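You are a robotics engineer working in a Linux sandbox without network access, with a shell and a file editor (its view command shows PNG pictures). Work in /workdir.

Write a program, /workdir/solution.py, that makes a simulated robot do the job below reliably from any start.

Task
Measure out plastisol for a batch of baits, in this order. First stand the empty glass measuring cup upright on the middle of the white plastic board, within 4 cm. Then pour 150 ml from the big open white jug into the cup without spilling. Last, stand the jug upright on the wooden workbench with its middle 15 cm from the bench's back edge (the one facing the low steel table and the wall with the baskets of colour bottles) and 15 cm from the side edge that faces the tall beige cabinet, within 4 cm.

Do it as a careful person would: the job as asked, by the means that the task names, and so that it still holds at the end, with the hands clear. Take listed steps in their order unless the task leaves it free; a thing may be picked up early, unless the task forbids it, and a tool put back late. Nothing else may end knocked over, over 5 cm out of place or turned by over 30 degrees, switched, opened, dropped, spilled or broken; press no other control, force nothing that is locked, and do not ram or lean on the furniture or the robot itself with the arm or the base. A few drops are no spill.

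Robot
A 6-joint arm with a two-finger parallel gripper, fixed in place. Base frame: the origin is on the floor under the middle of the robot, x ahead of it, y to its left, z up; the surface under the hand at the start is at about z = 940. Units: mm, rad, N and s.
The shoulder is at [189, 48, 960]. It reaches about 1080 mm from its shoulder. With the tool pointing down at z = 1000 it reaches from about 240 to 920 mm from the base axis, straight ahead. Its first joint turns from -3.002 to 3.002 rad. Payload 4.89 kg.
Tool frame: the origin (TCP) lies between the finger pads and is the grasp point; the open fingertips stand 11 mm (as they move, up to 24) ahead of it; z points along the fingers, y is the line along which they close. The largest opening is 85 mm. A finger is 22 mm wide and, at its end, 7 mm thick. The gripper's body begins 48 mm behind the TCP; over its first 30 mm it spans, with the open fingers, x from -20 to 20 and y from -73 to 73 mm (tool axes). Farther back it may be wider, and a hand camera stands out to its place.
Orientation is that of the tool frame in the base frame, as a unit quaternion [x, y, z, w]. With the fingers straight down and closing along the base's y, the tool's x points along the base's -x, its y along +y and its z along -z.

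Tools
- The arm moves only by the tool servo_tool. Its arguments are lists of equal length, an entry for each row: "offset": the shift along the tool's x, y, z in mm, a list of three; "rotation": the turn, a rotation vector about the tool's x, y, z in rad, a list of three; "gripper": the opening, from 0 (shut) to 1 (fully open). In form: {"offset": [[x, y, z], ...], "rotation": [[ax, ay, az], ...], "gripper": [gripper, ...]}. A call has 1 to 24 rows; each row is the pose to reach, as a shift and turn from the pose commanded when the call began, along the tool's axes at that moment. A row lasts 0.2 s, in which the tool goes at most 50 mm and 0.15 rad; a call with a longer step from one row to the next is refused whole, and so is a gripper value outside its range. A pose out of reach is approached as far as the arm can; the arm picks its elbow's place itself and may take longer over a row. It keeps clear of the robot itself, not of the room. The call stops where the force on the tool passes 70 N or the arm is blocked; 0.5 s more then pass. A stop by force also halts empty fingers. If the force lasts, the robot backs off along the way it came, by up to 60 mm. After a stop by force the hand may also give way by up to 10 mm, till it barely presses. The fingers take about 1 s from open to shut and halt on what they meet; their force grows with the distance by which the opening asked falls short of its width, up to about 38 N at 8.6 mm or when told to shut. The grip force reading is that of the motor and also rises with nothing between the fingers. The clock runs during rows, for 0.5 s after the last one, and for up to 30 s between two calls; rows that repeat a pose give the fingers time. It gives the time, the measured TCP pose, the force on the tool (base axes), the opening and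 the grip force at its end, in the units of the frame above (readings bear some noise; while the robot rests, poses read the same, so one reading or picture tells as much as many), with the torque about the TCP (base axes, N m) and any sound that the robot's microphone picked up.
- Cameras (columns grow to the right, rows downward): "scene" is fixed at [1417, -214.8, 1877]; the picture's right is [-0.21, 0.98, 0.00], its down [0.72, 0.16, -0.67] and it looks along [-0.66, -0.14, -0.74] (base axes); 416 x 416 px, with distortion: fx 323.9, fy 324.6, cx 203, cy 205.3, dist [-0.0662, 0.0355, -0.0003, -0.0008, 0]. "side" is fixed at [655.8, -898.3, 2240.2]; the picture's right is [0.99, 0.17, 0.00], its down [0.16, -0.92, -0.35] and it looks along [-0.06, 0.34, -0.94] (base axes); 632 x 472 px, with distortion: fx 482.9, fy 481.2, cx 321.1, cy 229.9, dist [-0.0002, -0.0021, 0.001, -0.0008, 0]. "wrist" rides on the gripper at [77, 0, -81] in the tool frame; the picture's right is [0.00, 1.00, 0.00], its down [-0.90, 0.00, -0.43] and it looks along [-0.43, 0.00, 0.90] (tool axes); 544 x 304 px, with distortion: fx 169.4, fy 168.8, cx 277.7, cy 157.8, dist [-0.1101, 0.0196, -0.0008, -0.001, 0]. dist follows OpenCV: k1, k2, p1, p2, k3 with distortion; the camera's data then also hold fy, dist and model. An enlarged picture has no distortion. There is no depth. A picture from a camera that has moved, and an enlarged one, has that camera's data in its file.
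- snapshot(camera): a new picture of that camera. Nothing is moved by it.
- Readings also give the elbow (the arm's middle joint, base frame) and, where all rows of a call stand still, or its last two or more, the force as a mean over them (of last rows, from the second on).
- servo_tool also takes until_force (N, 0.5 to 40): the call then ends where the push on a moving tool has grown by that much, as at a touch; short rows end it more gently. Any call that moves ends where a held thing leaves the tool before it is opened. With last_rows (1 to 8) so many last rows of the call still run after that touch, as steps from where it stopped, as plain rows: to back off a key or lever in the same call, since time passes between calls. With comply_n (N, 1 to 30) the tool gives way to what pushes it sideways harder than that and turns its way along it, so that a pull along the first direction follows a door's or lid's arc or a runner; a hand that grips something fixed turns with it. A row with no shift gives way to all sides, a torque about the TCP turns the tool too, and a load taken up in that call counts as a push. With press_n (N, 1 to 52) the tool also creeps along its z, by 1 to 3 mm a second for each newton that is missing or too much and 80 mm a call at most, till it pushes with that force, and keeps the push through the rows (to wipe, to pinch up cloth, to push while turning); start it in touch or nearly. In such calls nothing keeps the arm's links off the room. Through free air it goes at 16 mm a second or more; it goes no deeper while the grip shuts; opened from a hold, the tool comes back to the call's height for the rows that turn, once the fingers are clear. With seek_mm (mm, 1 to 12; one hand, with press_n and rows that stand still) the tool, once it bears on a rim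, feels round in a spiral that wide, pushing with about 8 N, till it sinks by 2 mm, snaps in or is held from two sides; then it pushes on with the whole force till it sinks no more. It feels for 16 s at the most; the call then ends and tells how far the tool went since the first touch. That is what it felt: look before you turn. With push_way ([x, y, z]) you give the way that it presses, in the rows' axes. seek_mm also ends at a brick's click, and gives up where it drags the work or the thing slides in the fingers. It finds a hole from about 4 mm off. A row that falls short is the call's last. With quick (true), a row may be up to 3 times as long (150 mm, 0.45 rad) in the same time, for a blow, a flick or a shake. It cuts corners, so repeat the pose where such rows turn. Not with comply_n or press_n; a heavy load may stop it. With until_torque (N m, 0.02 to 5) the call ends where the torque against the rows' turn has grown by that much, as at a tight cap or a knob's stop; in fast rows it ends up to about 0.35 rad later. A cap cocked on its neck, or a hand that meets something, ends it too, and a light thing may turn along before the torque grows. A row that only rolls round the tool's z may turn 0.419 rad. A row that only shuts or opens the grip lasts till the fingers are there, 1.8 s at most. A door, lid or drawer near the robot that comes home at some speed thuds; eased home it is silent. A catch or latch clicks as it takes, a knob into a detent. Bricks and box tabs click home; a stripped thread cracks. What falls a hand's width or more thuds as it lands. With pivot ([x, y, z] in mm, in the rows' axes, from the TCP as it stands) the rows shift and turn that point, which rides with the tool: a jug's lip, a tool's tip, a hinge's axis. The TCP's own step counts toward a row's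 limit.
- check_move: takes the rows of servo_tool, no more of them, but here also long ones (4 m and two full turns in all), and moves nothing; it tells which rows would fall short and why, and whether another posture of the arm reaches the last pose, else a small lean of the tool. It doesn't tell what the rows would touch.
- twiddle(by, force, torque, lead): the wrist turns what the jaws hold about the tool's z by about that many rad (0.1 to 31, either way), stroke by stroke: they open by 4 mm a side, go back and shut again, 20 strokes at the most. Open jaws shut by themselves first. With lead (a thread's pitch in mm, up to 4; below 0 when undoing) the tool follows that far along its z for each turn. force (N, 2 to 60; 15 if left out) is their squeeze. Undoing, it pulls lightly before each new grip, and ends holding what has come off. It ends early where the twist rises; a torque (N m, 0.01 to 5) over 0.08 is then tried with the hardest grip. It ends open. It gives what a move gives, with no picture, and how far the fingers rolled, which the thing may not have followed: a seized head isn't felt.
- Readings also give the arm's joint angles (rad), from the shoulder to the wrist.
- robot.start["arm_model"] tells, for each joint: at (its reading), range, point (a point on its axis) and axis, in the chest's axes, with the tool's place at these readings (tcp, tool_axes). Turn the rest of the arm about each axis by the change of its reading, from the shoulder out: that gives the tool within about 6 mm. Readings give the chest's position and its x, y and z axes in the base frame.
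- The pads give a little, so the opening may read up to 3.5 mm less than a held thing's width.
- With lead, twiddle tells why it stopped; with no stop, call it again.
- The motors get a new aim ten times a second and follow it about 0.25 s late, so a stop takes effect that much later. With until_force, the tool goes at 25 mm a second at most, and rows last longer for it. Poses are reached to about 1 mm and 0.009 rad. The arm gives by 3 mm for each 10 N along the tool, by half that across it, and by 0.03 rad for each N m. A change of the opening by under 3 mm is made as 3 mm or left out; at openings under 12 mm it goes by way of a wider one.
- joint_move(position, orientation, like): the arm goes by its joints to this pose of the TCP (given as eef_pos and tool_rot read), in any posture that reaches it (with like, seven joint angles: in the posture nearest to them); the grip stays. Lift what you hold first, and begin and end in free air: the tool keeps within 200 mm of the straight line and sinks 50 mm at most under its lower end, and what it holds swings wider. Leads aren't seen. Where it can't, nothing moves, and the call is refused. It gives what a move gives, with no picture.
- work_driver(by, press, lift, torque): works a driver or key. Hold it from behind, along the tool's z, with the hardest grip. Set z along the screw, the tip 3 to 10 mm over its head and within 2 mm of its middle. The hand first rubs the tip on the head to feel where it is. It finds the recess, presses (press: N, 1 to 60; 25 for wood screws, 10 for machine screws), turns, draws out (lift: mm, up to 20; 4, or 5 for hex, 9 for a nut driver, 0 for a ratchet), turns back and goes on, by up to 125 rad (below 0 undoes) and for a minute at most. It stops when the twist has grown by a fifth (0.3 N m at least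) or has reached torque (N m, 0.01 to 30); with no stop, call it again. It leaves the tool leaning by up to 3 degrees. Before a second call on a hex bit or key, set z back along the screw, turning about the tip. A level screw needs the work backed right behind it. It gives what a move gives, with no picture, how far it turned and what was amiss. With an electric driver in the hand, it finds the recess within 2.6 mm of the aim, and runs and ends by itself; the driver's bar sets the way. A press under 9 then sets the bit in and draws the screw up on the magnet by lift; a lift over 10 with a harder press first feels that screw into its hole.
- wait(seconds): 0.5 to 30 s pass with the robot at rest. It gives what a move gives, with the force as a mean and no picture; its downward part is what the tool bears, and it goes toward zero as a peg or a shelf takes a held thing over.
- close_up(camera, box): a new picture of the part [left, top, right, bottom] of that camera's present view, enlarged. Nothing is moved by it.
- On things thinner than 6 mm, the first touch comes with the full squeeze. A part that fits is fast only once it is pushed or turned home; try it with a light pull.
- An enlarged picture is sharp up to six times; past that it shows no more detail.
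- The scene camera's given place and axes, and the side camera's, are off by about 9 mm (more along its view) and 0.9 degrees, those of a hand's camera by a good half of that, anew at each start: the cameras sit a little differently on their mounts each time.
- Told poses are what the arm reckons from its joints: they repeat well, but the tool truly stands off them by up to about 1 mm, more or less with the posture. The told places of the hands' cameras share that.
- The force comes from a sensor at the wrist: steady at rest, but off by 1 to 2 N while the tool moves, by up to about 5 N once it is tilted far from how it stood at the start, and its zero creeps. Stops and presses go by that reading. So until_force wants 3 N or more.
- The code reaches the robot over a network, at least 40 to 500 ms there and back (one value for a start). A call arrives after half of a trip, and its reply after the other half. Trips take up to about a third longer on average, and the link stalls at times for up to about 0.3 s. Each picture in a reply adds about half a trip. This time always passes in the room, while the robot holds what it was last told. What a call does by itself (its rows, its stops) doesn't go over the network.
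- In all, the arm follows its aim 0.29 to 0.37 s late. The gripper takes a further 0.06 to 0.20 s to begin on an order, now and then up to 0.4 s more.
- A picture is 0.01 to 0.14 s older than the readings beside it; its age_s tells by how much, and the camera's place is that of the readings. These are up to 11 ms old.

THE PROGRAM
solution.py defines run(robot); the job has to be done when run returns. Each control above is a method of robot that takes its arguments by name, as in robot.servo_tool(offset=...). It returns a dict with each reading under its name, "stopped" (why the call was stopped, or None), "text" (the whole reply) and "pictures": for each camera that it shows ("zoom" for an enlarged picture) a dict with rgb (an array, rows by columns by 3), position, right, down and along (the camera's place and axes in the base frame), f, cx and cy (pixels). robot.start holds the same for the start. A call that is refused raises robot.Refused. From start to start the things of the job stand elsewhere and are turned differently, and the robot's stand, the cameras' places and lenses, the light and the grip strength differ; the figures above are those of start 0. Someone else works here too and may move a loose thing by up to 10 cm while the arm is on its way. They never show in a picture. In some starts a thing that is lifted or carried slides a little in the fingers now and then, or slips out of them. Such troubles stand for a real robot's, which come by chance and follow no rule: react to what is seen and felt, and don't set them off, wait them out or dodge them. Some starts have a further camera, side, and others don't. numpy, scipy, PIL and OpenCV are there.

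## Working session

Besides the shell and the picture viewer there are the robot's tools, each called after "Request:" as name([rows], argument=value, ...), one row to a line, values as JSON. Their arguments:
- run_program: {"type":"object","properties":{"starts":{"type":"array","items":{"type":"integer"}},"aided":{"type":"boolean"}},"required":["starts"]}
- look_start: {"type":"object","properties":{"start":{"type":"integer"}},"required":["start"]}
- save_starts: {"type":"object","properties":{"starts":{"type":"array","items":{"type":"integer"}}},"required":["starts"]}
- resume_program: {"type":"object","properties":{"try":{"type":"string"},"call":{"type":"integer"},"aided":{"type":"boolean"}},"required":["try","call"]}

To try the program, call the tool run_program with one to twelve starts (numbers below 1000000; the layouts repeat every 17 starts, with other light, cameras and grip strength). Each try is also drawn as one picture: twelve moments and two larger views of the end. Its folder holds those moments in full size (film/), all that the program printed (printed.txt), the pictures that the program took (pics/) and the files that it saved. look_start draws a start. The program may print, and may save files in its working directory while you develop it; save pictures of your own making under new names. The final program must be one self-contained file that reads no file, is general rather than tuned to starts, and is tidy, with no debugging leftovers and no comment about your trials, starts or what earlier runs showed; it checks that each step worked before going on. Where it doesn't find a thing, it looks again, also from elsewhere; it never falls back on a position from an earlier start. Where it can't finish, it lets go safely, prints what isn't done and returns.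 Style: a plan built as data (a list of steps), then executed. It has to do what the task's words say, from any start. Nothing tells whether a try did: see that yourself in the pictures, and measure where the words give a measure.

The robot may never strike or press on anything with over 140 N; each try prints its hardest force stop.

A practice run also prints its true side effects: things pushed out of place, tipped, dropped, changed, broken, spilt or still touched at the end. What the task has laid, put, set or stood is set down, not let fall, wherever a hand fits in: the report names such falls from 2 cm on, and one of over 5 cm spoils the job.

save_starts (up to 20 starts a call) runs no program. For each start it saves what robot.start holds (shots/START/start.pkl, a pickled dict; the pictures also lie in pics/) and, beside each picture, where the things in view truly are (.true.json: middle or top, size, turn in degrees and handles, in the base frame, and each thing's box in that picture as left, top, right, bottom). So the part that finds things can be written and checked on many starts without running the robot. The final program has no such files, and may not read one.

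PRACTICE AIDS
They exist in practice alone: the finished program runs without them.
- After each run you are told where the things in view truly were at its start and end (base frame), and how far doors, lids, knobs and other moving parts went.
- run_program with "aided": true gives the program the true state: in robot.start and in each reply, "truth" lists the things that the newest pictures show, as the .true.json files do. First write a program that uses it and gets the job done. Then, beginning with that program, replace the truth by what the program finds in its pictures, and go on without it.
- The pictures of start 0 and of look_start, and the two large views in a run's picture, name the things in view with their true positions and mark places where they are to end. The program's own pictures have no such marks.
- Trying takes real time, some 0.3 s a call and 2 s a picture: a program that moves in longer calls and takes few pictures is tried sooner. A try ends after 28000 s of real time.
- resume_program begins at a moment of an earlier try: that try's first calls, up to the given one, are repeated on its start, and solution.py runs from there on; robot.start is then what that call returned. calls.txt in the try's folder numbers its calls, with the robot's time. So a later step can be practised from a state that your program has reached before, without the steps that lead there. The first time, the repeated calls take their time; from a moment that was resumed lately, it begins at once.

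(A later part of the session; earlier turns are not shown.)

View /workdir/v/m_scene.png

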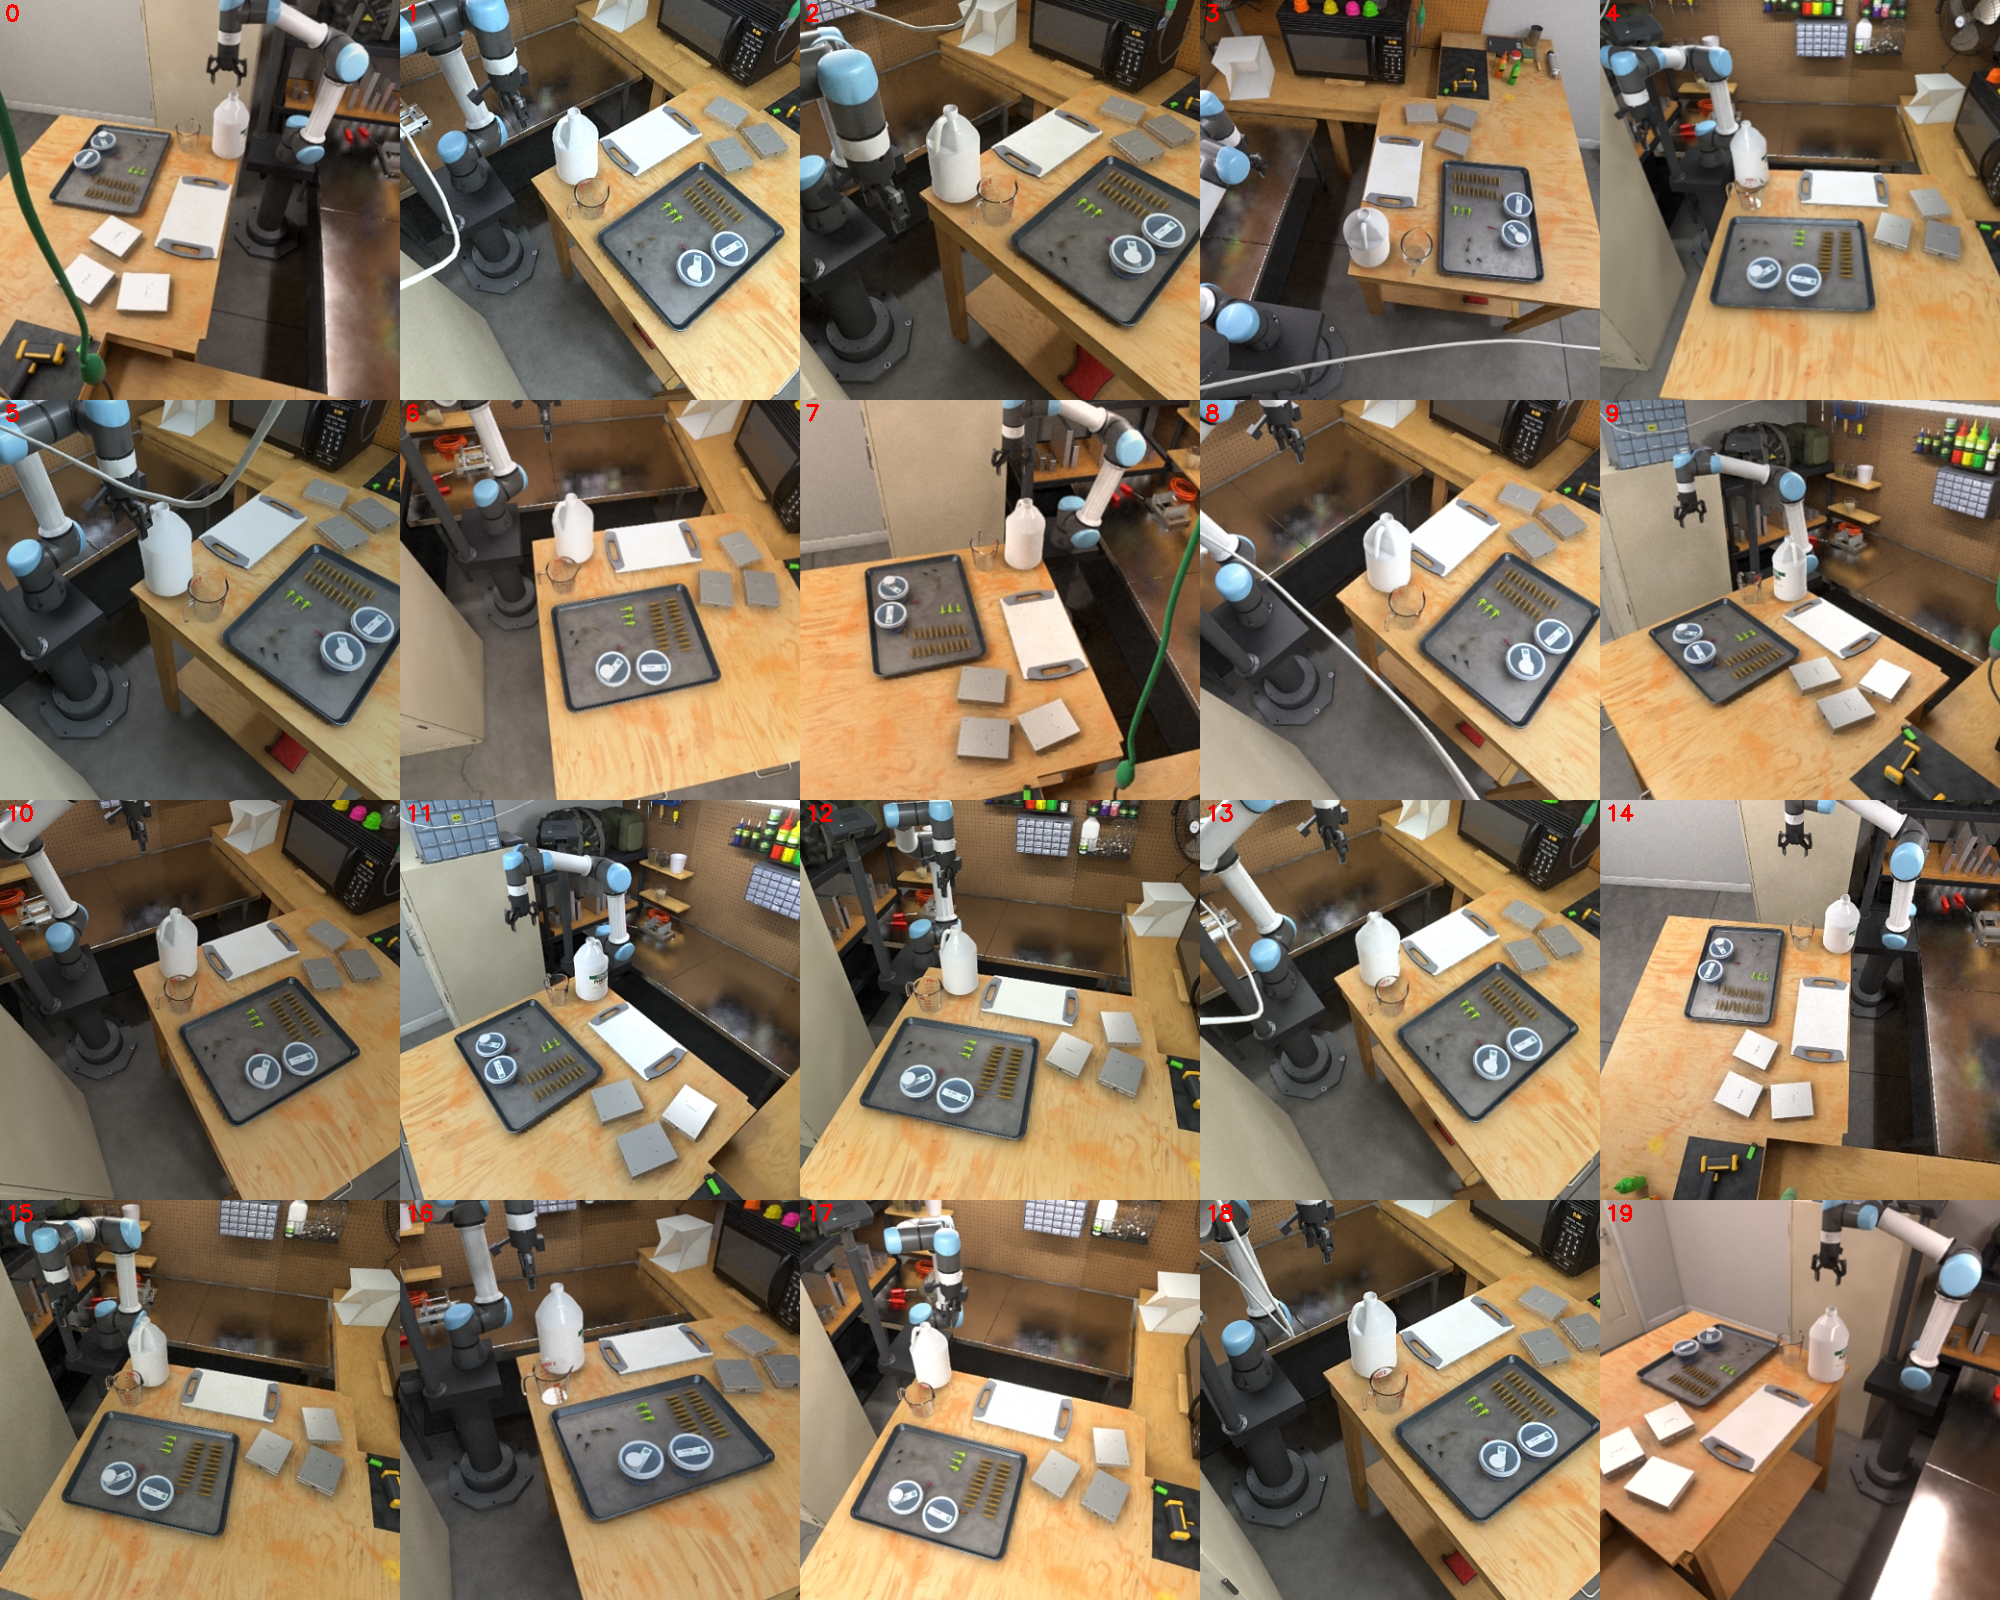

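View /workdir/v/m_wrist.png

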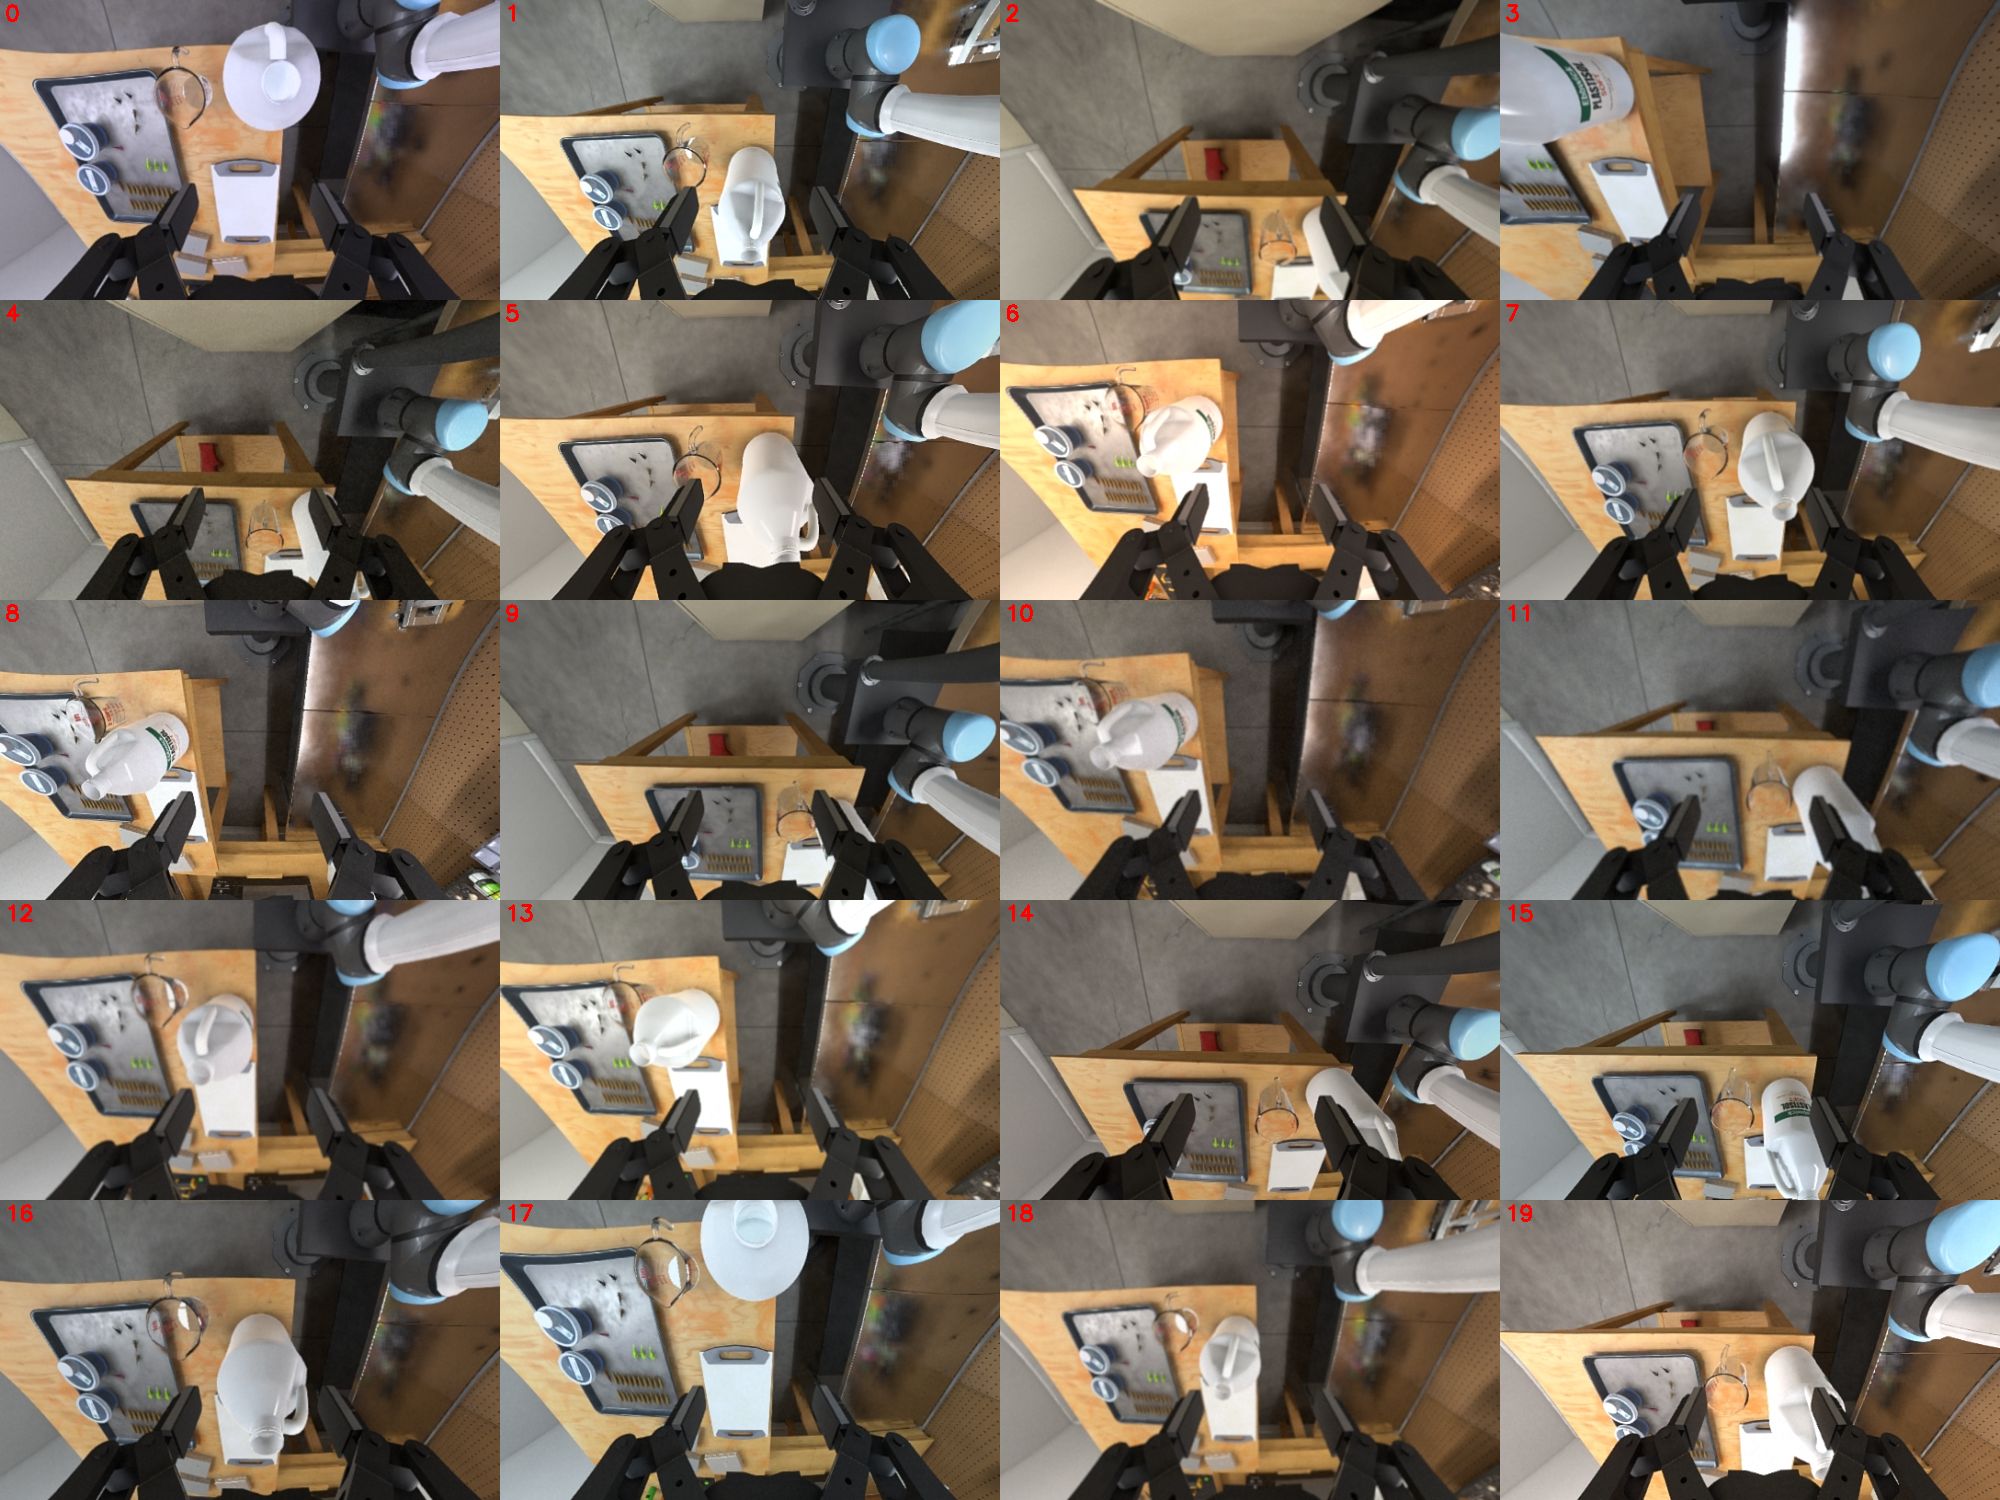

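```bash
cd /workdir; mkdir -p dev; cat > dev/base.py <<'E'
import numpy as np, cv2, pickle
from scipy.spatial.transform import Rotation as Rot

def unit(v):
    v = np.asarray(v, float); return v / np.linalg.norm(v)

def frame(z, xhint):
    z = unit(z); x = np.asarray(xhint, float); x = unit(x - z * (x @ z))
    return np.column_stack([x, np.cross(z, x), z])

def turn(axis, a):
    return Rot.from_rotvec(unit(axis) * a).as_matrix()

CAM_P = np.array([77., 0, -81]); CAM_T = np.arcsin(0.43)
def cam_pose(eye, target, up):
    C = frame(np.asarray(target, float) - eye, up)   # x = picture up
    R = C @ turn([0, 1, 0], CAM_T)
    return np.asarray(eye, float) - R @ CAM_P, R

class Arm:
    def __init__(s, robot):
        s.robot = robot; s.r = robot.start; s.g = min(1, robot.start['opening'] / 85); s.pics = []
        s.truth = {}
        s.note(s.r)
    def note(s, r):
        if 'eef_pos' in r: s.r = r
        t = r.get('truth')
        if t:
            if isinstance(t, dict): t = t.get('things', [])
            for x in t: s.truth[x['name']] = x
        return r
    @property
    def p(s): return np.array(s.r['eef_pos'], float)
    @property
    def R(s): return Rot.from_quat(s.r['tool_rot']).as_matrix()
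    def rows(s, poses, **kw):
        for i in range(0, len(poses), 24):
            ch = poses[i:i + 24]; p0, R0 = s.p, s.R
            r = s.robot.servo_tool(offset=[(R0.T @ (p - p0)).tolist() for p, R in ch],
                rotation=[Rot.from_matrix(R0.T @ R).as_rotvec().tolist() for p, R in ch], gripper=[s.g] * len(ch), **kw)
            s.note(r)
            if r['stopped']:
                print('STOP', r['stopped']); break
        return s.r
    def go(s, p, R=None, v=35, w=0.11, **kw):
        p = np.asarray(p, float); p0, R0 = s.p, s.R
        R = R0 if R is None else R
        rv = Rot.from_matrix(R0.T @ R).as_rotvec()
        n = max(1, int(np.ceil(max(np.linalg.norm(p - p0) / v, np.linalg.norm(rv) / w))))
        return s.rows([(p0 + (p - p0) * t, R0 @ Rot.from_rotvec(rv * t).as_matrix()) for t in np.arange(1, n + 1) / n], **kw)
    def grip(s, g, n=2):
        s.g = g
        return s.note(s.robot.servo_tool(offset=[[0, 0, 0]] * n, rotation=[[0, 0, 0]] * n, gripper=[g] * n))
    def snap(s, cam='wrist', tag=''):
        r = s.robot.snapshot(camera=cam); s.note(r)
        s.pics.append(dict(r['pictures'][cam], tag=tag, p=s.p, R=s.R, truth=dict(s.truth))); return s.pics[-1]
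    def zoom(s, cam, box, tag=''):
        r = s.robot.close_up(camera=cam, box=[int(b) for b in box]); s.note(r)
        s.pics.append(dict(r['pictures']['zoom'], tag=tag, p=s.p, R=s.R, truth=dict(s.truth))); return s.pics[-1]
    def save(s):
        pickle.dump(s.pics, open('mypics.pkl', 'wb'))
    def show(s, tag=''):
        r = s.r
        print(tag, 't', r['time'], r['eef_pos'], 'F', r['contact_force'], 'T', r['wrist_torque'], 'op', r['opening'], r['gripper_force'], 'q', r['joint angles'])

def project(pic, P):
    P = np.atleast_2d(P) - pic['position']
    z = P @ pic['along']; x = P @ pic['right'] / z; y = P @ pic['down'] / z
    if pic.get('dist') is not None:
        k1, k2, p1, p2, k3 = pic['dist']; r2 = x * x + y * y
        k = 1 + r2 * (k1 + r2 * (k2 + r2 * k3))
        x, y = x * k + 2 * p1 * x * y + p2 * (r2 + 2 * x * x), y * k + p1 * (r2 + 2 * y * y) + 2 * p2 * x * y
    return np.stack([pic['cx'] + pic['f'] * x, pic['cy'] + pic.get('fy', pic['f']) * y], -1)
E
cat > dev/e1.py <<'E'
def run(robot):
    a = Arm(robot)
    print(robot.start['truth'])
    J = np.array(a.truth['plastisol jug']['centre']); C = np.array(a.truth['measuring cup']['centre'])
    def zoom_on(c, size, tag):
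        pic = dict(robot.start['pictures']['wrist'])
        R = a.R; Cc = R @ turn([0,1,0], -CAM_T)
        pic.update(position=a.p + R @ CAM_P, along=Cc[:,2], right=Cc[:,1], down=-Cc[:,0])
        u = project(pic, c)[0]; h = size / np.linalg.norm(c - pic['position']) * 169
        z = a.zoom('wrist', [max(0,u[0]-h), max(0,u[1]-h), min(544,u[0]+h), min(304,u[1]+h)], tag)
        print(tag, {k: (v if k != 'rgb' else v.shape) for k, v in z.items() if k not in ('truth','R')})
    r = a.go(a.p + [0, 0, 80]); print(r['text']); print(r.keys(), r['pictures'].keys())
    for tag, eye, tgt, up, c, size in [
        ('top', J + [0,0,450], J, [-1,0,0], J, 130),
        ('cuptop', C + [0,0,350], C, [-1,0,0], C, 110),
        ('jugside', J + [0,-400,130], J+[0,0,50], [0,0,1], J+[0,0,20], 190),
        ]:
        p, R = cam_pose(eye, tgt, up)
        if tag == 'jugside':
            a.go([400,-650,1350])
            p, R = cam_pose(eye, tgt, [-1,0,0])
        a.go(p, R); a.show(tag)
        zoom_on(c, size, tag)
    a.snap()
    p, R = cam_pose(C + [0,-300,60], C, [-1,0,0]); a.go(p,R); a.show()
    zoom_on(C, 100, 'cupside')
    r = robot.wait(seconds=2); print(r['text'])
    a.save()
E
cat dev/base.py dev/e1.py > solution.py
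```

```text
(no output)
```

Request:
run_program(starts=[6], aided=true)

```text
start 6: the program ran to its end; ended at 14 s after 12 calls; force stops 0; side effects: none; picture: runs/002_start6/film.png
truly, at the start (base frame, mm): measuring cup middle [320.0, -500.0, 998.0], turned 0.0 degrees; white board top [730.0, -372.0, 950.0], turned 0.0 degrees; plastisol jug middle [407.0, -336.0, 1084.0], turned 3.0 degrees; workbench top top [720.0, -630.0, 940.0], turned 0.0 degrees
truly, at the end (base frame, mm): measuring cup middle [320.0, -500.0, 998.0], turned 0.0 degrees; white board top [730.0, -372.0, 950.0], turned 0.0 degrees; plastisol jug middle [407.0, -336.0, 1084.0], turned 3.0 degrees; workbench top top [720.0, -630.0, 940.0], turned 0.0 degrees; brown stonefly middle [392.0, -700.0, 947.0], turned 170.0 degrees; black stonefly middle [339.0, -706.0, 947.0], turned 50.0 degrees; brown stonefly middle [434.0, -708.0, 947.0], turned 150.0 degrees; lime stonefly middle [560.0, -645.0, 948.0]; lime stonefly middle [557.0, -676.0, 948.0]; lime stonefly middle [557.0, -704.0, 948.0]; jug cap middle [430.0, -881.0, 1012.0], turned 0.0 degrees; tub lid middle [453.0, -871.0, 999.0], turned 0.0 degrees; plum stonefly middle [494.0, -798.0, 947.0], turned 82.0 degrees; baking sheet middle [544.0, -780.0, 952.0], turned 2.0 degrees; bait tub middle [453.0, -871.0, 974.0], turned 0.0 degrees; olive grub middle [658.0, -643.0, 949.0], turned 3.0 degrees
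stopped', 'text', 'time', 'eef_pos', 'tool_rot', 'contact_force', 'wrist_torque', 'opening', 'gripper_force', 'joint angles', 'elbow', "joints allow a turn about the tool's z of", 'chest position', 'chest axes', 'truth', 'pictures']) dict_keys([])
top t 3.5 [413.2, -273.0, 1428.0] F [-0.6, 0.6, 0.4] T [-0.09, -0.1, 0.02] op 85.1 0.0 q [-0.841, 0.473, 0.0, 0.044, 0.319, 1.789, -0.819]
top {'position': array([ 362.9, -272.2, 1527.1]), 'right': array([ 5.0e-04,  1.0e+00, -1.7e-03]), 'down': array([ 9.886e-01, -3.000e-04,  1.506e-01]), 'along': array([ 0.1506, -0.0017, -0.9886]), 'f': 519.3, 'cx': 349.1, 'cy': 183.3, 'age_s': 0.026, 'rgb': (307, 544, 3), 'tag': 'top', 'p': array([ 413.2, -273. , 1428. ])}
cuptop t 6.4 [355.1, -500.5, 1241.5] F [-0.9, 0.5, -0.6] T [-0.06, -0.09, 0.03] op 85.1 0.1 q [-1.11, 0.379, 0.0, 0.864, 1.033, 1.962, -1.068]
cuptop {'position': array([ 320.1, -499.9, 1347.3]), 'right': array([-7.0e-04,  1.0e+00,  1.9e-03]), 'down': array([1.0e+00, 7.0e-04, 2.8e-03]), 'along': array([ 0.0028,  0.0019, -1.    ]), 'f': 478.6, 'cx': 273.7, 'cy': 155.7, 'age_s': 0.03, 'rgb': (307, 544, 3), 'tag': 'cuptop', 'p': array([ 355.1, -500.5, 1241.5])}
jugside t 9.4 [374.3, -562.5, 1286.3] F [-0.6, 0.6, 0.1] T [-0.08, -0.1, 0.05] op 85.1 0.1 q [-1.124, 0.784, 0.0, 0.047, 0.628, 1.967, -1.086]
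jugside {'position': array([ 339. , -562. , 1391.7]), 'right': array([-8.0e-04,  1.0e+00,  1.4e-03]), 'down': array([1.e+00, 7.e-04, 3.e-03]), 'along': array([ 0.003 ,  0.0014, -1.    ]), 'f': 254.2, 'cx': 56.5, 'cy': 87.7, 'age_s': 0.045, 'rgb': (307, 544, 3), 'tag': 'jugside', 'p': array([ 374.3, -562.5, 1286.3])}
 t 10.9 [372.7, -563.8, 1281.5] F [-0.8, 0.2, 0.1] T [-0.03, -0.12, 0.01] op 85.1 0.0 q [-1.129, 0.771, 0.0, 0.084, 0.644, 1.958, -1.101]
cupside {'position': array([ 337.4, -565.2, 1387.2]), 'right': array([-0.0088,  0.9998,  0.0191]), 'down': array([0.9999, 0.0088, 0.0054]), 'along': array([ 0.0052,  0.0191, -0.9998]), 'f': 586.9, 'cx': 182.9, 'cy': 185.2, 'age_s': 0.048, 'rgb': (307, 544, 3), 'tag': 'cupside', 'p': array([ 372.7, -563.8, 1281.5])}
time: 13.8
eef_pos: [372.7, -563.7, 1281.7]
tool_rot: [-0.006, 0.976, 0.008, -0.217]
contact_force: [-0.8, 0.2, 0.2]
mean force: [-0.83, 0.37, 0.13]
wrist_torque: [-0.03, -0.13, 0.0]
opening: 85.1
gripper_force: 0.1
joint angles: [-1.129, 0.771, 0.0, 0.086, 0.646, 1.958, -1.101]
elbow: [193.0, -265.0, 1265.0]
chest position: [-0.0, 0.1, 960.0]
chest axes: [[1.0, 0.0, 0.0], [0.0, 1.0, 0.0], [0.0, 0.0, 1.0]]
```

```bash
cd /workdir; ls runs runs/002_start6 runs/002_start6/*/; cat runs/002_start6/calls.txt | cut -c1-300; head -c 2500 runs/002_start6/printed.txt; python3 -c "
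import pickle,cv2,numpy as np
P=pickle.load(open('runs/002_start6/mypics.pkl','rb'))
cv2.imwrite('v/a.png',np.vstack([np.hstack([P[0]['rgb'],P[1]['rgb']]),np.hstack([P[2]['rgb'],P[4]['rgb']])])[:,:,::-1])
"
```

```text
runs:
002_start6

runs/002_start6:
calls.txt
film
film.png
mypics.pkl
pics
printed.txt
solution.py

runs/002_start6/film/:
00_0s.png
01_0s.png
02_6s.png
03_6s.png
04_6s.png
05_6s.png
06_14s.png
07_14s.png
08_14s.png
09_14s.png
10_14s.png
11_14s.png

runs/002_start6/pics/:
000_scene.json
000_scene.png
000_side.json
000_side.png
000_wrist.json
000_wrist.png
003_zoom.json
003_zoom.png
006_zoom.json
006_zoom.png
009_zoom.json
009_zoom.png
010_wrist.json
010_wrist.png
012_zoom.json
012_zoom.png
1 1.4 s servo_tool
2 3.5 s servo_tool
3 3.6 s close_up
4 6.4 s servo_tool
5 6.5 s close_up
6 8.4 s servo_tool
7 9.4 s servo_tool
8 9.6 s close_up
9 9.8 s snapshot
10 10.9 s servo_tool
11 11.1 s close_up
12 13.8 s wait
[{'name': 'measuring cup', 'centre': [320.0, -500.0, 998.0], 'size': [154.0, 111.0, 116.0], 'yaw': 0.0, 'tilt': 0, 'foot_top_z': [940.0, 1056.0], 'handles': [[251.0, -500.0, 1012.0]]}, {'name': 'white board', 'top': [730.0, -372.0, 950.0], 'size': [260.0, 190.0], 'yaw': 0.0}, {'name': 'plastisol jug', 'centre': [407.0, -336.0, 1084.0], 'size': [153.0, 149.0, 288.0], 'yaw': 3.0, 'tilt': 0, 'foot_top_z': [940.0, 1228.0], 'handles': [[351.0, -339.0, 1166.0]]}, {'name': 'workbench top', 'top': [720.0, -630.0, 940.0], 'size': [940.0, 700.0], 'yaw': 0.0}]
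time: 1.4
eef_pos: [359.0, -147.0, 1434.3]
tool_rot: [0.002, 1.0, -0.002, 0.0]
contact_force: [0.4, -0.4, -0.1]
wrist_torque: [0.05, 0.06, 0.0]
opening: 85.1
gripper_force: 0.0
joint angles: [-0.869, -0.127, 0.0, 0.848, 0.723, 1.573, -0.867]
elbow: [30.1, 46.0, 1382.1]
joints allow a turn about the tool's z of: [3.84, -2.094]
chest position: [-0.0, 0.1, 960.0]
chest axes: [[1.0, 0.0, 0.0], [0.0, 1.0, 0.0], [0.0, 0.0, 1.0]]
dict_keys(['stopped', 'text', 'time', 'eef_pos', 'tool_rot', 'contact_force', 'wrist_torque', 'opening', 'gripper_force', 'joint angles', 'elbow', "joints allow a turn about the tool's z of", 'chest position', 'chest axes', 'truth', 'pictures']) dict_keys([])
top t 3.5 [413.2, -273.0, 1428.0] F [-0.6, 0.6, 0.4] T [-0.09, -0.1, 0.02] op 85.1 0.0 q [-0.841, 0.473, 0.0, 0.044, 0.319, 1.789, -0.819]
top {'position': array([ 362.9, -272.2, 1527.1]), 'right': array([ 5.0e-04,  1.0e+00, -1.7e-03]), 'down': array([ 9.886e-01, -3.000e-04,  1.506e-01]), 'along': array([ 0.1506, -0.0017, -0.9886]), 'f': 519.3, 'cx': 349.1, 'cy': 183.3, 'age_s': 0.026, 'rgb': (307, 544, 3), 'tag': 'top', 'p': array([ 413.2, -273. , 1428. ])}
cuptop t 6.4 [355.1, -500.5, 1241.5] F [-0.9, 0.5, -0.6] T [-0.06, -0.09, 0.03] op 85.1 0.1 q [-1.11, 0.379, 0.0, 0.864, 1.033, 1.962, -1.068]
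cuptop {'position': array([ 320.1, -499.9, 1347.3]), 'right': array([-7.0e-04,  1.0e+00,  1.9e-03]), 'down': array([1.0e+00, 7.0e-04, 2.8e-03]), 'along': array([ 0.0028,  0.0019, -1.    ]), 'f': 478.6, 'cx': 273.7, 'cy': 155.7, 'age_s': 0.03, 'rgb': (307, 544, 3), 'tag': 'cuptop', 'p': array([ 355.1, -500.5, 1241.5])}
jugside t 9.4 [374.3, -562.5, 1286.3] F [-0.6, 0.6, 0.1] T [-0.08, -0.1, 0.05] op 85.1 0.1 q [-1.124, 0.784, 0.0, 0.047, 0.628, 1.967, -1.086]
jugside {'position': array([ 339. , -562. , 1391.7]), 'right': array([-8.0e-04,  1.0e+00,  1.4e-03]), 'down': array([1.e+00, 7.e-04, 3.e-03]), 'along': array([ 0.003 ,  0.0014, -1.    ]), 
```

View /workdir/v/a.png

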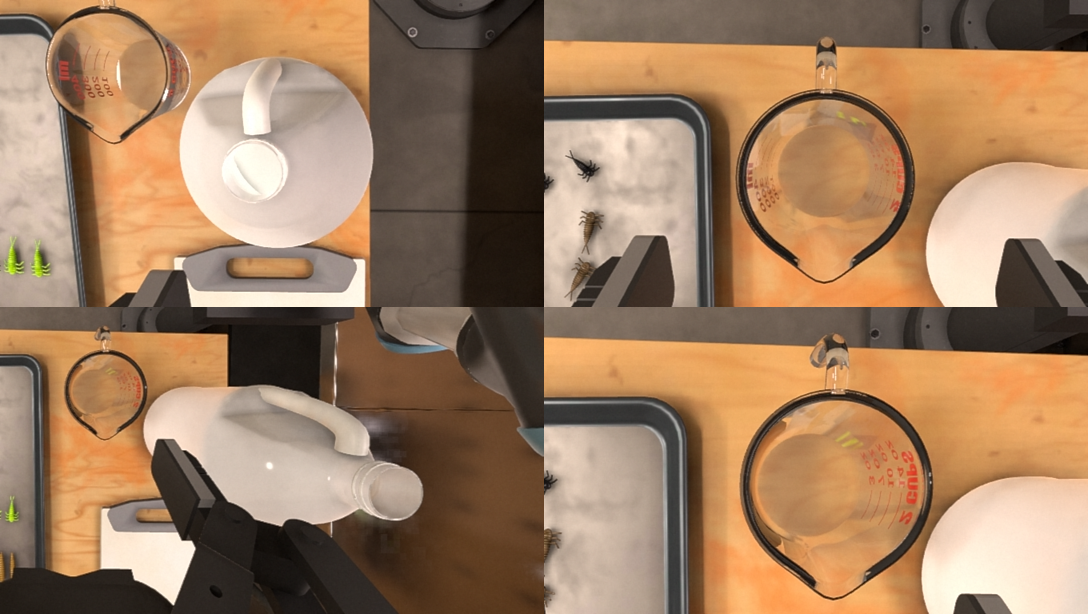

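View /workdir/runs/002_start6/film.png

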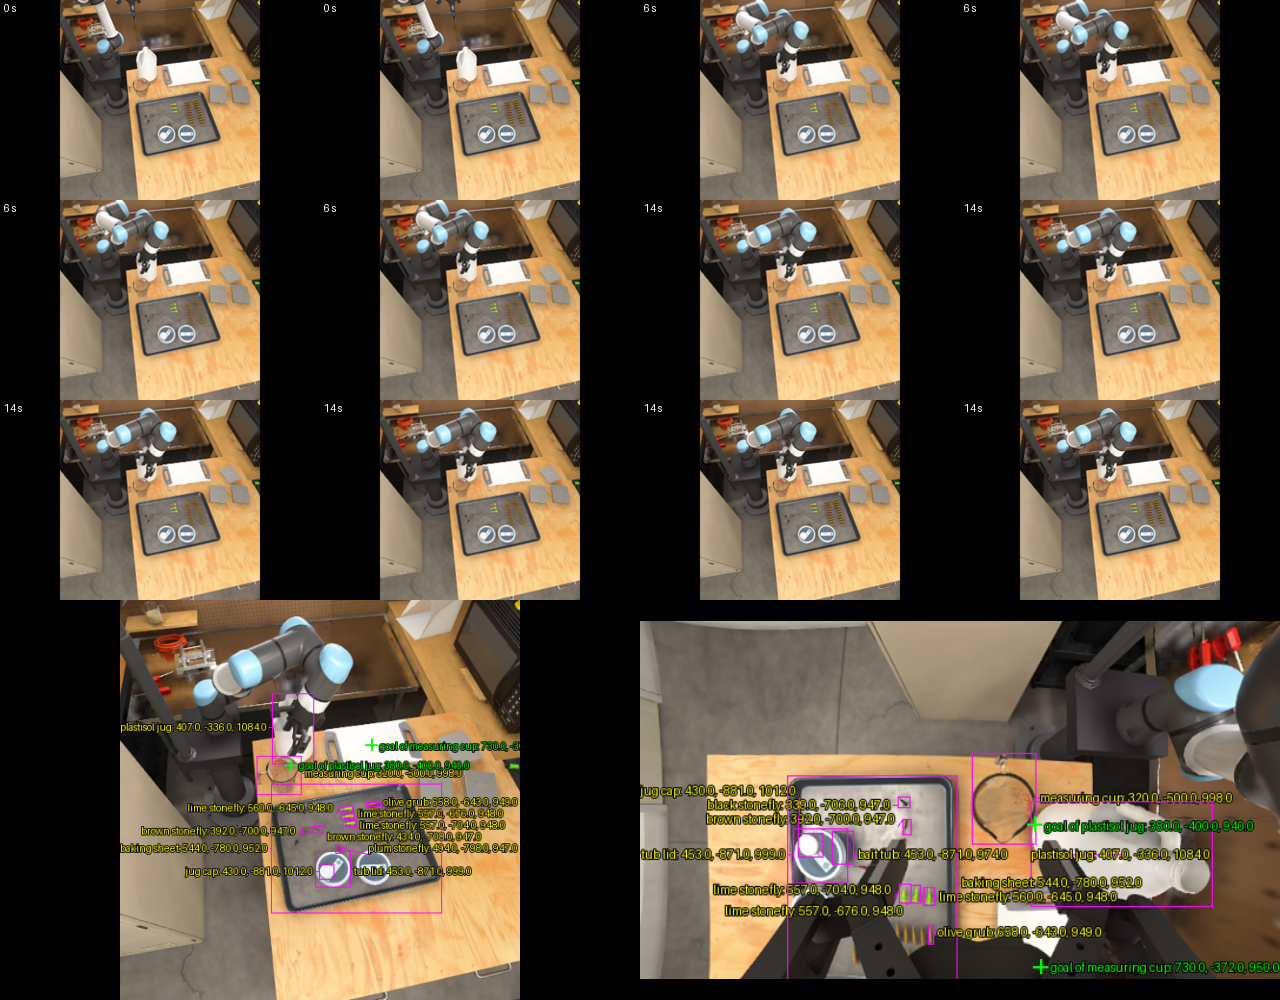

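```bash
cd /workdir; cat > dev/kin.py <<'E'
B0 = np.array([60., 0, 960]); L1, L2, LAT, L5, L6 = 425., 392., 134., 100., 242.
LO = np.array([-2.967, -1.658, 0.035, -1.152, -2.967, -3.054]); HI = np.array([2.967, 1.955, 2.862, 4.765, 2.967, 3.054])
Z = np.array([0, 0, 1.])
def ik(p, R, flip=1):
    z = R[:, 2]; W = p - L6 * z - B0; r = np.hypot(W[0], W[1])
    if r <= LAT: return None
    q1 = np.arctan2(W[1], W[0]) - np.arcsin(LAT / r)
    e = np.array([np.cos(q1), np.sin(q1), 0]); n = np.array([-e[1], e[0], 0])
    q5 = flip * np.arccos(np.clip(z @ n, -1, 1))
    d = -np.cross(n, z) / np.sin(q5); phi = np.arctan2(-d[2], d @ e)
    V = W - L5 * d; a, b = V @ e, V[2]
    c = (a * a + b * b - L1 ** 2 - L2 ** 2) / (2 * L1 * L2)
    if abs(c) > 1: return None
    q3 = np.arccos(c); q2 = np.arctan2(a, b) - np.arctan2(L2 * np.sin(q3), L1 + L2 * np.cos(q3))
    q4 = (q2 + q3 - phi + 1.335) % (2 * np.pi) - 1.335
    q6 = np.arctan2(np.cross(-d, R[:, 0]) @ z, -d @ R[:, 0])
    return np.array([q1, q2, q3, q4, q5, q6])
def like(q): return [float(x) for x in (q[0], q[1], 0, q[2], q[3], q[4], q[5])]
E
cat > dev/e2.py <<'E'
def run(robot):
    a = Arm(robot)
    J = np.array(a.truth['plastisol jug']['centre']); C = np.array(a.truth['measuring cup']['centre'])
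    def zoom_on(c, size, tag, cam='wrist'):
        pic = dict(robot.start['pictures'][cam])
        if cam == 'wrist':
            R = a.R; Cc = R @ turn([0,1,0], -CAM_T)
            pic.update(position=a.p + R @ CAM_P, along=Cc[:,2], right=Cc[:,1], down=-Cc[:,0])
        u = project(pic, c)[0]; h = size / np.linalg.norm(c - pic['position']) * pic['f']
        z = a.zoom(cam, [max(0,u[0]-h), max(0,u[1]-h), min(544,u[0]+h), min(304,u[1]+h)], tag)
    zoom_on(J, 170, 'sc', 'scene')
    a.go([500,-250,1330])
    a.go([600,-500,1200])
    for tag, eye, tgt, up, c, size in [
        ('jugside', J + [0,-330,90], J+[0,0,30], [0,0,1], J+[0,0,0], 150),
        ('jugside2', J + [-40,-330,90], J+[-40,0,30], [0,0,1], J+[-20,0,80], 75),
        ('cupside', C + [0,-230,100], C, [0,0,1], C, 80),
        ]:
        p, R = cam_pose(eye, tgt, up)
        print(tag, p, ik(p, R, 1), ik(p,R,-1))
E
cat dev/base.py dev/kin.py > dev/lib.py; cd dev; python3 -c "
from lib import *
np.set_printoptions(precision=3,suppress=True)
print(ik(np.array([372.7,-563.7,1281.7]),Rot.from_quat([-0.006, 0.976, 0.008, -0.217]).as_matrix()))
J=np.array([474.,-336,1084]);C=np.array([370.,-500,998])
for eye,t in [(J+[-60,300,80],J+[0,0,0]),(J+[-300,-60,80],J),(C+[-20,250,60],C),(C+[-250,0,30],C)]:
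    p,R=cam_pose(eye,t,[0,0,1]);print(p,R[:,2],ik(p,R,1),ik(p,R,-1))
"
```

```text
[-1.13   0.764  0.098  0.653  1.958 -1.102]
[ 432.436 -128.182 1103.564] [ 0.193 -0.963  0.188] [-0.091  0.508  2.202  4.873  2.799  2.577] [-0.091 -0.118  2.351  1.254 -2.799 -0.564]
[ 266.182 -377.564 1103.564] [0.963 0.193 0.188] [-1.955  0.263  1.897  0.255  0.608 -0.278] [-1.955  0.539  2.203  3.978 -0.608  2.864]
[ 357.596 -344.949  999.545] [ 0.078 -0.975  0.208] [-0.837  0.839  2.36  -1.251  2.208  2.983] [-0.837  0.098  2.508  1.298 -2.208 -0.158]
[ 221.349 -500.     980.901] [0.948 0.    0.319] [-1.975  0.75   1.66   0.13   0.513 -0.642] [-1.975  0.937  2.002  3.801 -0.513  2.5  ]
```

```bash
cd /workdir; cat >> dev/base.py <<'E'

def zoom_on(a, c, size, tag, cam='wrist'):
    pic = dict(a.robot.start['pictures'][cam]) if cam in a.robot.start['pictures'] else dict(a.snap(cam))
    a.robot.start['pictures'][cam] = pic
    pic = dict(pic)
    if cam == 'wrist':
        R = a.R; Cc = R @ turn([0,1,0], -CAM_T)
        pic.update(position=a.p + R @ CAM_P, along=Cc[:,2], right=Cc[:,1], down=-Cc[:,0])
    H, W = pic['rgb'].shape[:2]
    u = project(pic, c)[0]; h = size / np.linalg.norm(c - pic['position']) * pic['f']
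    try:
        return a.zoom(cam, [max(0,u[0]-h), max(0,u[1]-h), min(W,u[0]+h), min(H,u[1]+h)], tag)
    except a.robot.Refused as e:
        print('refused', e)
E
cat > dev/e2.py <<'E'
def run(robot):
    a = Arm(robot)
    J = np.array(a.truth['plastisol jug']['centre']); C = np.array(a.truth['measuring cup']['centre'])
    yaw = np.radians(a.truth['plastisol jug']['yaw']); yaw = (yaw + np.pi/4) % (np.pi/2) - np.pi/4
    f = np.array([np.cos(yaw), np.sin(yaw), 0])
    zoom_on(a, J, 170, 'sc', 'scene')
    zoom_on(a, C, 110, 'sc', 'scene')
    a.go([a.p[0], a.p[1], 1330]); a.go([250,-400,1330])
    p, R = cam_pose(J - 270 * f + [0,0,80], J + [0,0,-30], Z)
    a.go(p + [0,0,100], R); a.go(p, R); a.show()
    zoom_on(a, J, 170, 'j')
    zoom_on(a, J + [0,0,80], 80, 'j')
    a.snap('scene'); a.snap('side')
    a.save()
E
cat dev/base.py dev/kin.py > dev/lib.py; cat dev/lib.py dev/e2.py > solution.py
cat > dev/sheet.py <<'E'
import pickle, cv2, numpy as np, sys, glob
def sheet(ims, out, nc=3, w=600):
    rows = []
    ims = [cv2.resize(np.ascontiguousarray(i), (w, int(i.shape[0] * w / i.shape[1])), interpolation=cv2.INTER_CUBIC if w > i.shape[1] else cv2.INTER_AREA) for i in ims]
    for i in range(0, len(ims), nc):
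        r = ims[i:i + nc]; h = max(x.shape[0] for x in r)
        row = np.zeros((h, w * nc, 3), np.uint8)
        for k, x in enumerate(r): row[:x.shape[0], k * w:(k + 1) * w] = x
        rows.append(row)
    cv2.imwrite(out, np.vstack(rows)[:, :, ::-1])
if __name__ == '__main__':
    nc, w = int(sys.argv[1]), int(sys.argv[2]); ims = []
    for d in sys.argv[3:]:
        if d.endswith('.png'): ims.append(cv2.imread(d)[:, :, ::-1])
        else: ims += [p['rgb'] for p in pickle.load(open(glob.glob(f'/workdir/runs/{d}*/mypics.pkl')[0], 'rb'))]
    sheet(ims, '/workdir/v/a.png', nc, w)
E
```

```text
(no output)
```

Request:
run_program(starts=[15,8], aided=true)

```text
start 15: the program crashed; ended at 7 s after 6 calls; force stops 0; side effects: none; picture: runs/003_start15/film.png
truly, at the start (base frame, mm): measuring cup middle [370.0, -500.0, 998.0], turned 0.0 degrees; white board top [780.0, -372.0, 950.0], turned 0.0 degrees; plastisol jug middle [424.0, -345.0, 1084.0], turned 83.0 degrees; workbench top top [770.0, -630.0, 940.0], turned 0.0 degrees
truly, at the end (base frame, mm): measuring cup middle [370.0, -500.0, 998.0], turned 0.0 degrees; white board top [780.0, -372.0, 950.0], turned 0.0 degrees; plastisol jug middle [424.0, -345.0, 1084.0], turned 83.0 degrees; workbench top top [770.0, -630.0, 940.0], turned 0.0 degrees
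Traceback (most recent call last):
  File "solution.py", line 115, in run
    a.go(p + [0,0,100], R); a.go(p, R); a.show()
    ~~~~^^^^^^^^^^^^^^^^^^
  File "solution.py", line 50, in go
    return s.rows([(p0 + (p - p0) * t, R0 @ Rot.from_rotvec(rv * t).as_matrix()) for t in np.arange(1, n + 1) / n], **kw)
           ~~~~~~^^^^^^^^^^^^^^^^^^^^^^^^^^^^^^^^^^^^^^^^^^^^^^^^^^^^^^^^^^^^^^^^^^^^^^^^^^^^^^^^^^^^^^^^^^^^^^^^^^^^^^^^
  File "solution.py", line 39, in rows
    r = s.robot.servo_tool(offset=[(R0.T @ (p - p0)).tolist() for p, R in ch],
Refused: row 1 steps farther than a row can; nothing moved

start 8: the program ran to its end; ended at 13 s after 11 calls; force stops 0; side effects: none; picture: runs/003_start8/film.png
truly, at the start (base frame, mm): measuring cup middle [370.0, -500.0, 998.0], turned 0.0 degrees; white board top [780.0, -372.0, 950.0], turned 0.0 degrees; plastisol jug middle [474.0, -336.0, 1084.0], turned 12.0 degrees; workbench top top [770.0, -630.0, 940.0], turned 0.0 degrees
truly, at the end (base frame, mm): measuring cup middle [370.0, -500.0, 998.0], turned 0.0 degrees; white board top [780.0, -372.0, 950.0], turned 0.0 degrees; plastisol jug middle [474.0, -336.0, 1084.0], turned 12.0 degrees; workbench top top [770.0, -630.0, 940.0], turned 0.0 degrees; black stonefly middle [389.0, -706.0, 947.0], turned 50.0 degrees; brown stonefly middle [442.0, -700.0, 947.0], turned 170.0 degrees; brown stonefly middle [484.0, -708.0, 947.0], turned 150.0 degrees; black stonefly middle [401.0, -745.0, 947.0], turned 55.0 degrees; lime stonefly middle [610.0, -645.0, 948.0]
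 t 12.3 [293.3, -375.1, 1092.0] F [-4.3, 0.2, 1.2] T [-0.06, 0.27, -0.18] op 85.1 0.0 q [-1.899, 0.185, 0.0, 1.923, 0.422, 0.538, -0.105]
```

```bash
cd /workdir; python3 dev/sheet.py 3 600 runs/003_start15/pics/001_zoom.png runs/003_start15/pics/002_zoom.png 004; cd dev; python3 -c "
from lib import *
np.set_printoptions(precision=3,suppress=True)
J=np.array([424.,-345,1084]);f=np.array([np.cos(-.12),np.sin(-.12),0])
for d,h in [(270,80),(230,120),(200,150)]:
    p,R=cam_pose(J-d*f+[0,0,h],J+[0,0,-30],[0,0,1]);print(p,R[:,2],ik(p,R,1),ik(p,R,-1))
"
```

```text
[ 240.628 -322.889 1091.792] [ 0.991 -0.12   0.058] [-2.233 -0.13   2.249  0.436  0.545 -0.095] [-2.233  0.369  2.504  4.333 -0.545  3.046]
[ 265.189 -325.851 1116.91 ] [ 0.984 -0.119 -0.133] [-2.146 -0.325  2.202  0.602  0.473  0.265] [-2.146  0.181  2.365  4.413 -0.473 -2.876]
[ 280.799 -327.733 1137.147] [ 0.952 -0.115 -0.284] [-2.065 -0.442  2.168  0.836  0.469  0.626] [-2.065  0.08   2.2    4.532 -0.469 -2.516]Traceback (most recent call last):
  File "/workdir/dev/sheet.py", line 15, in <module>
    else: ims += [p['rgb'] for p in pickle.load(open(glob.glob(f'/workdir/runs/{d}*/mypics.pkl')[0], 'rb'))]
                                                     ~~~~~~~~~~~~~~~~~~~~~~~~~~~~~~~~~~~~~~~~~~~^^^
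IndexError: list index out of range
```

View /workdir/v/a.png

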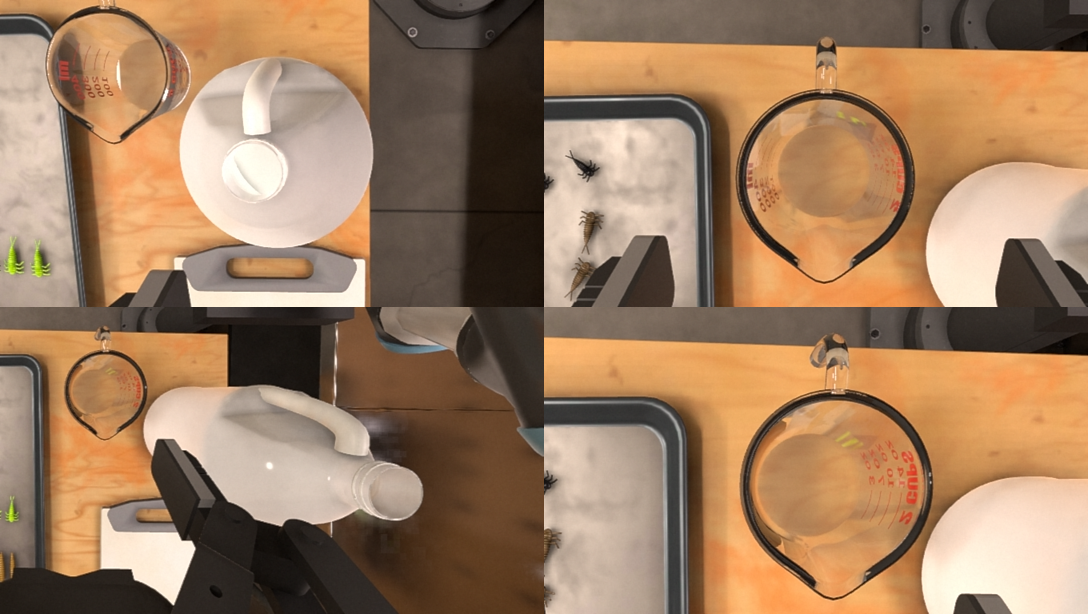

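```bash
cd /workdir; cat runs/003_start15/calls.txt;  python3 dev/sheet.py 4 480 runs/003_start15/pics/001_zoom.png runs/003_start15/pics/002_zoom.png 003_start8 runs/003_start15/film/11*
```

```text
1 0.1 s close_up
2 0.2 s close_up
3 1.3 s servo_tool
4 2.6 s servo_tool
5 6.8 s servo_tool
```

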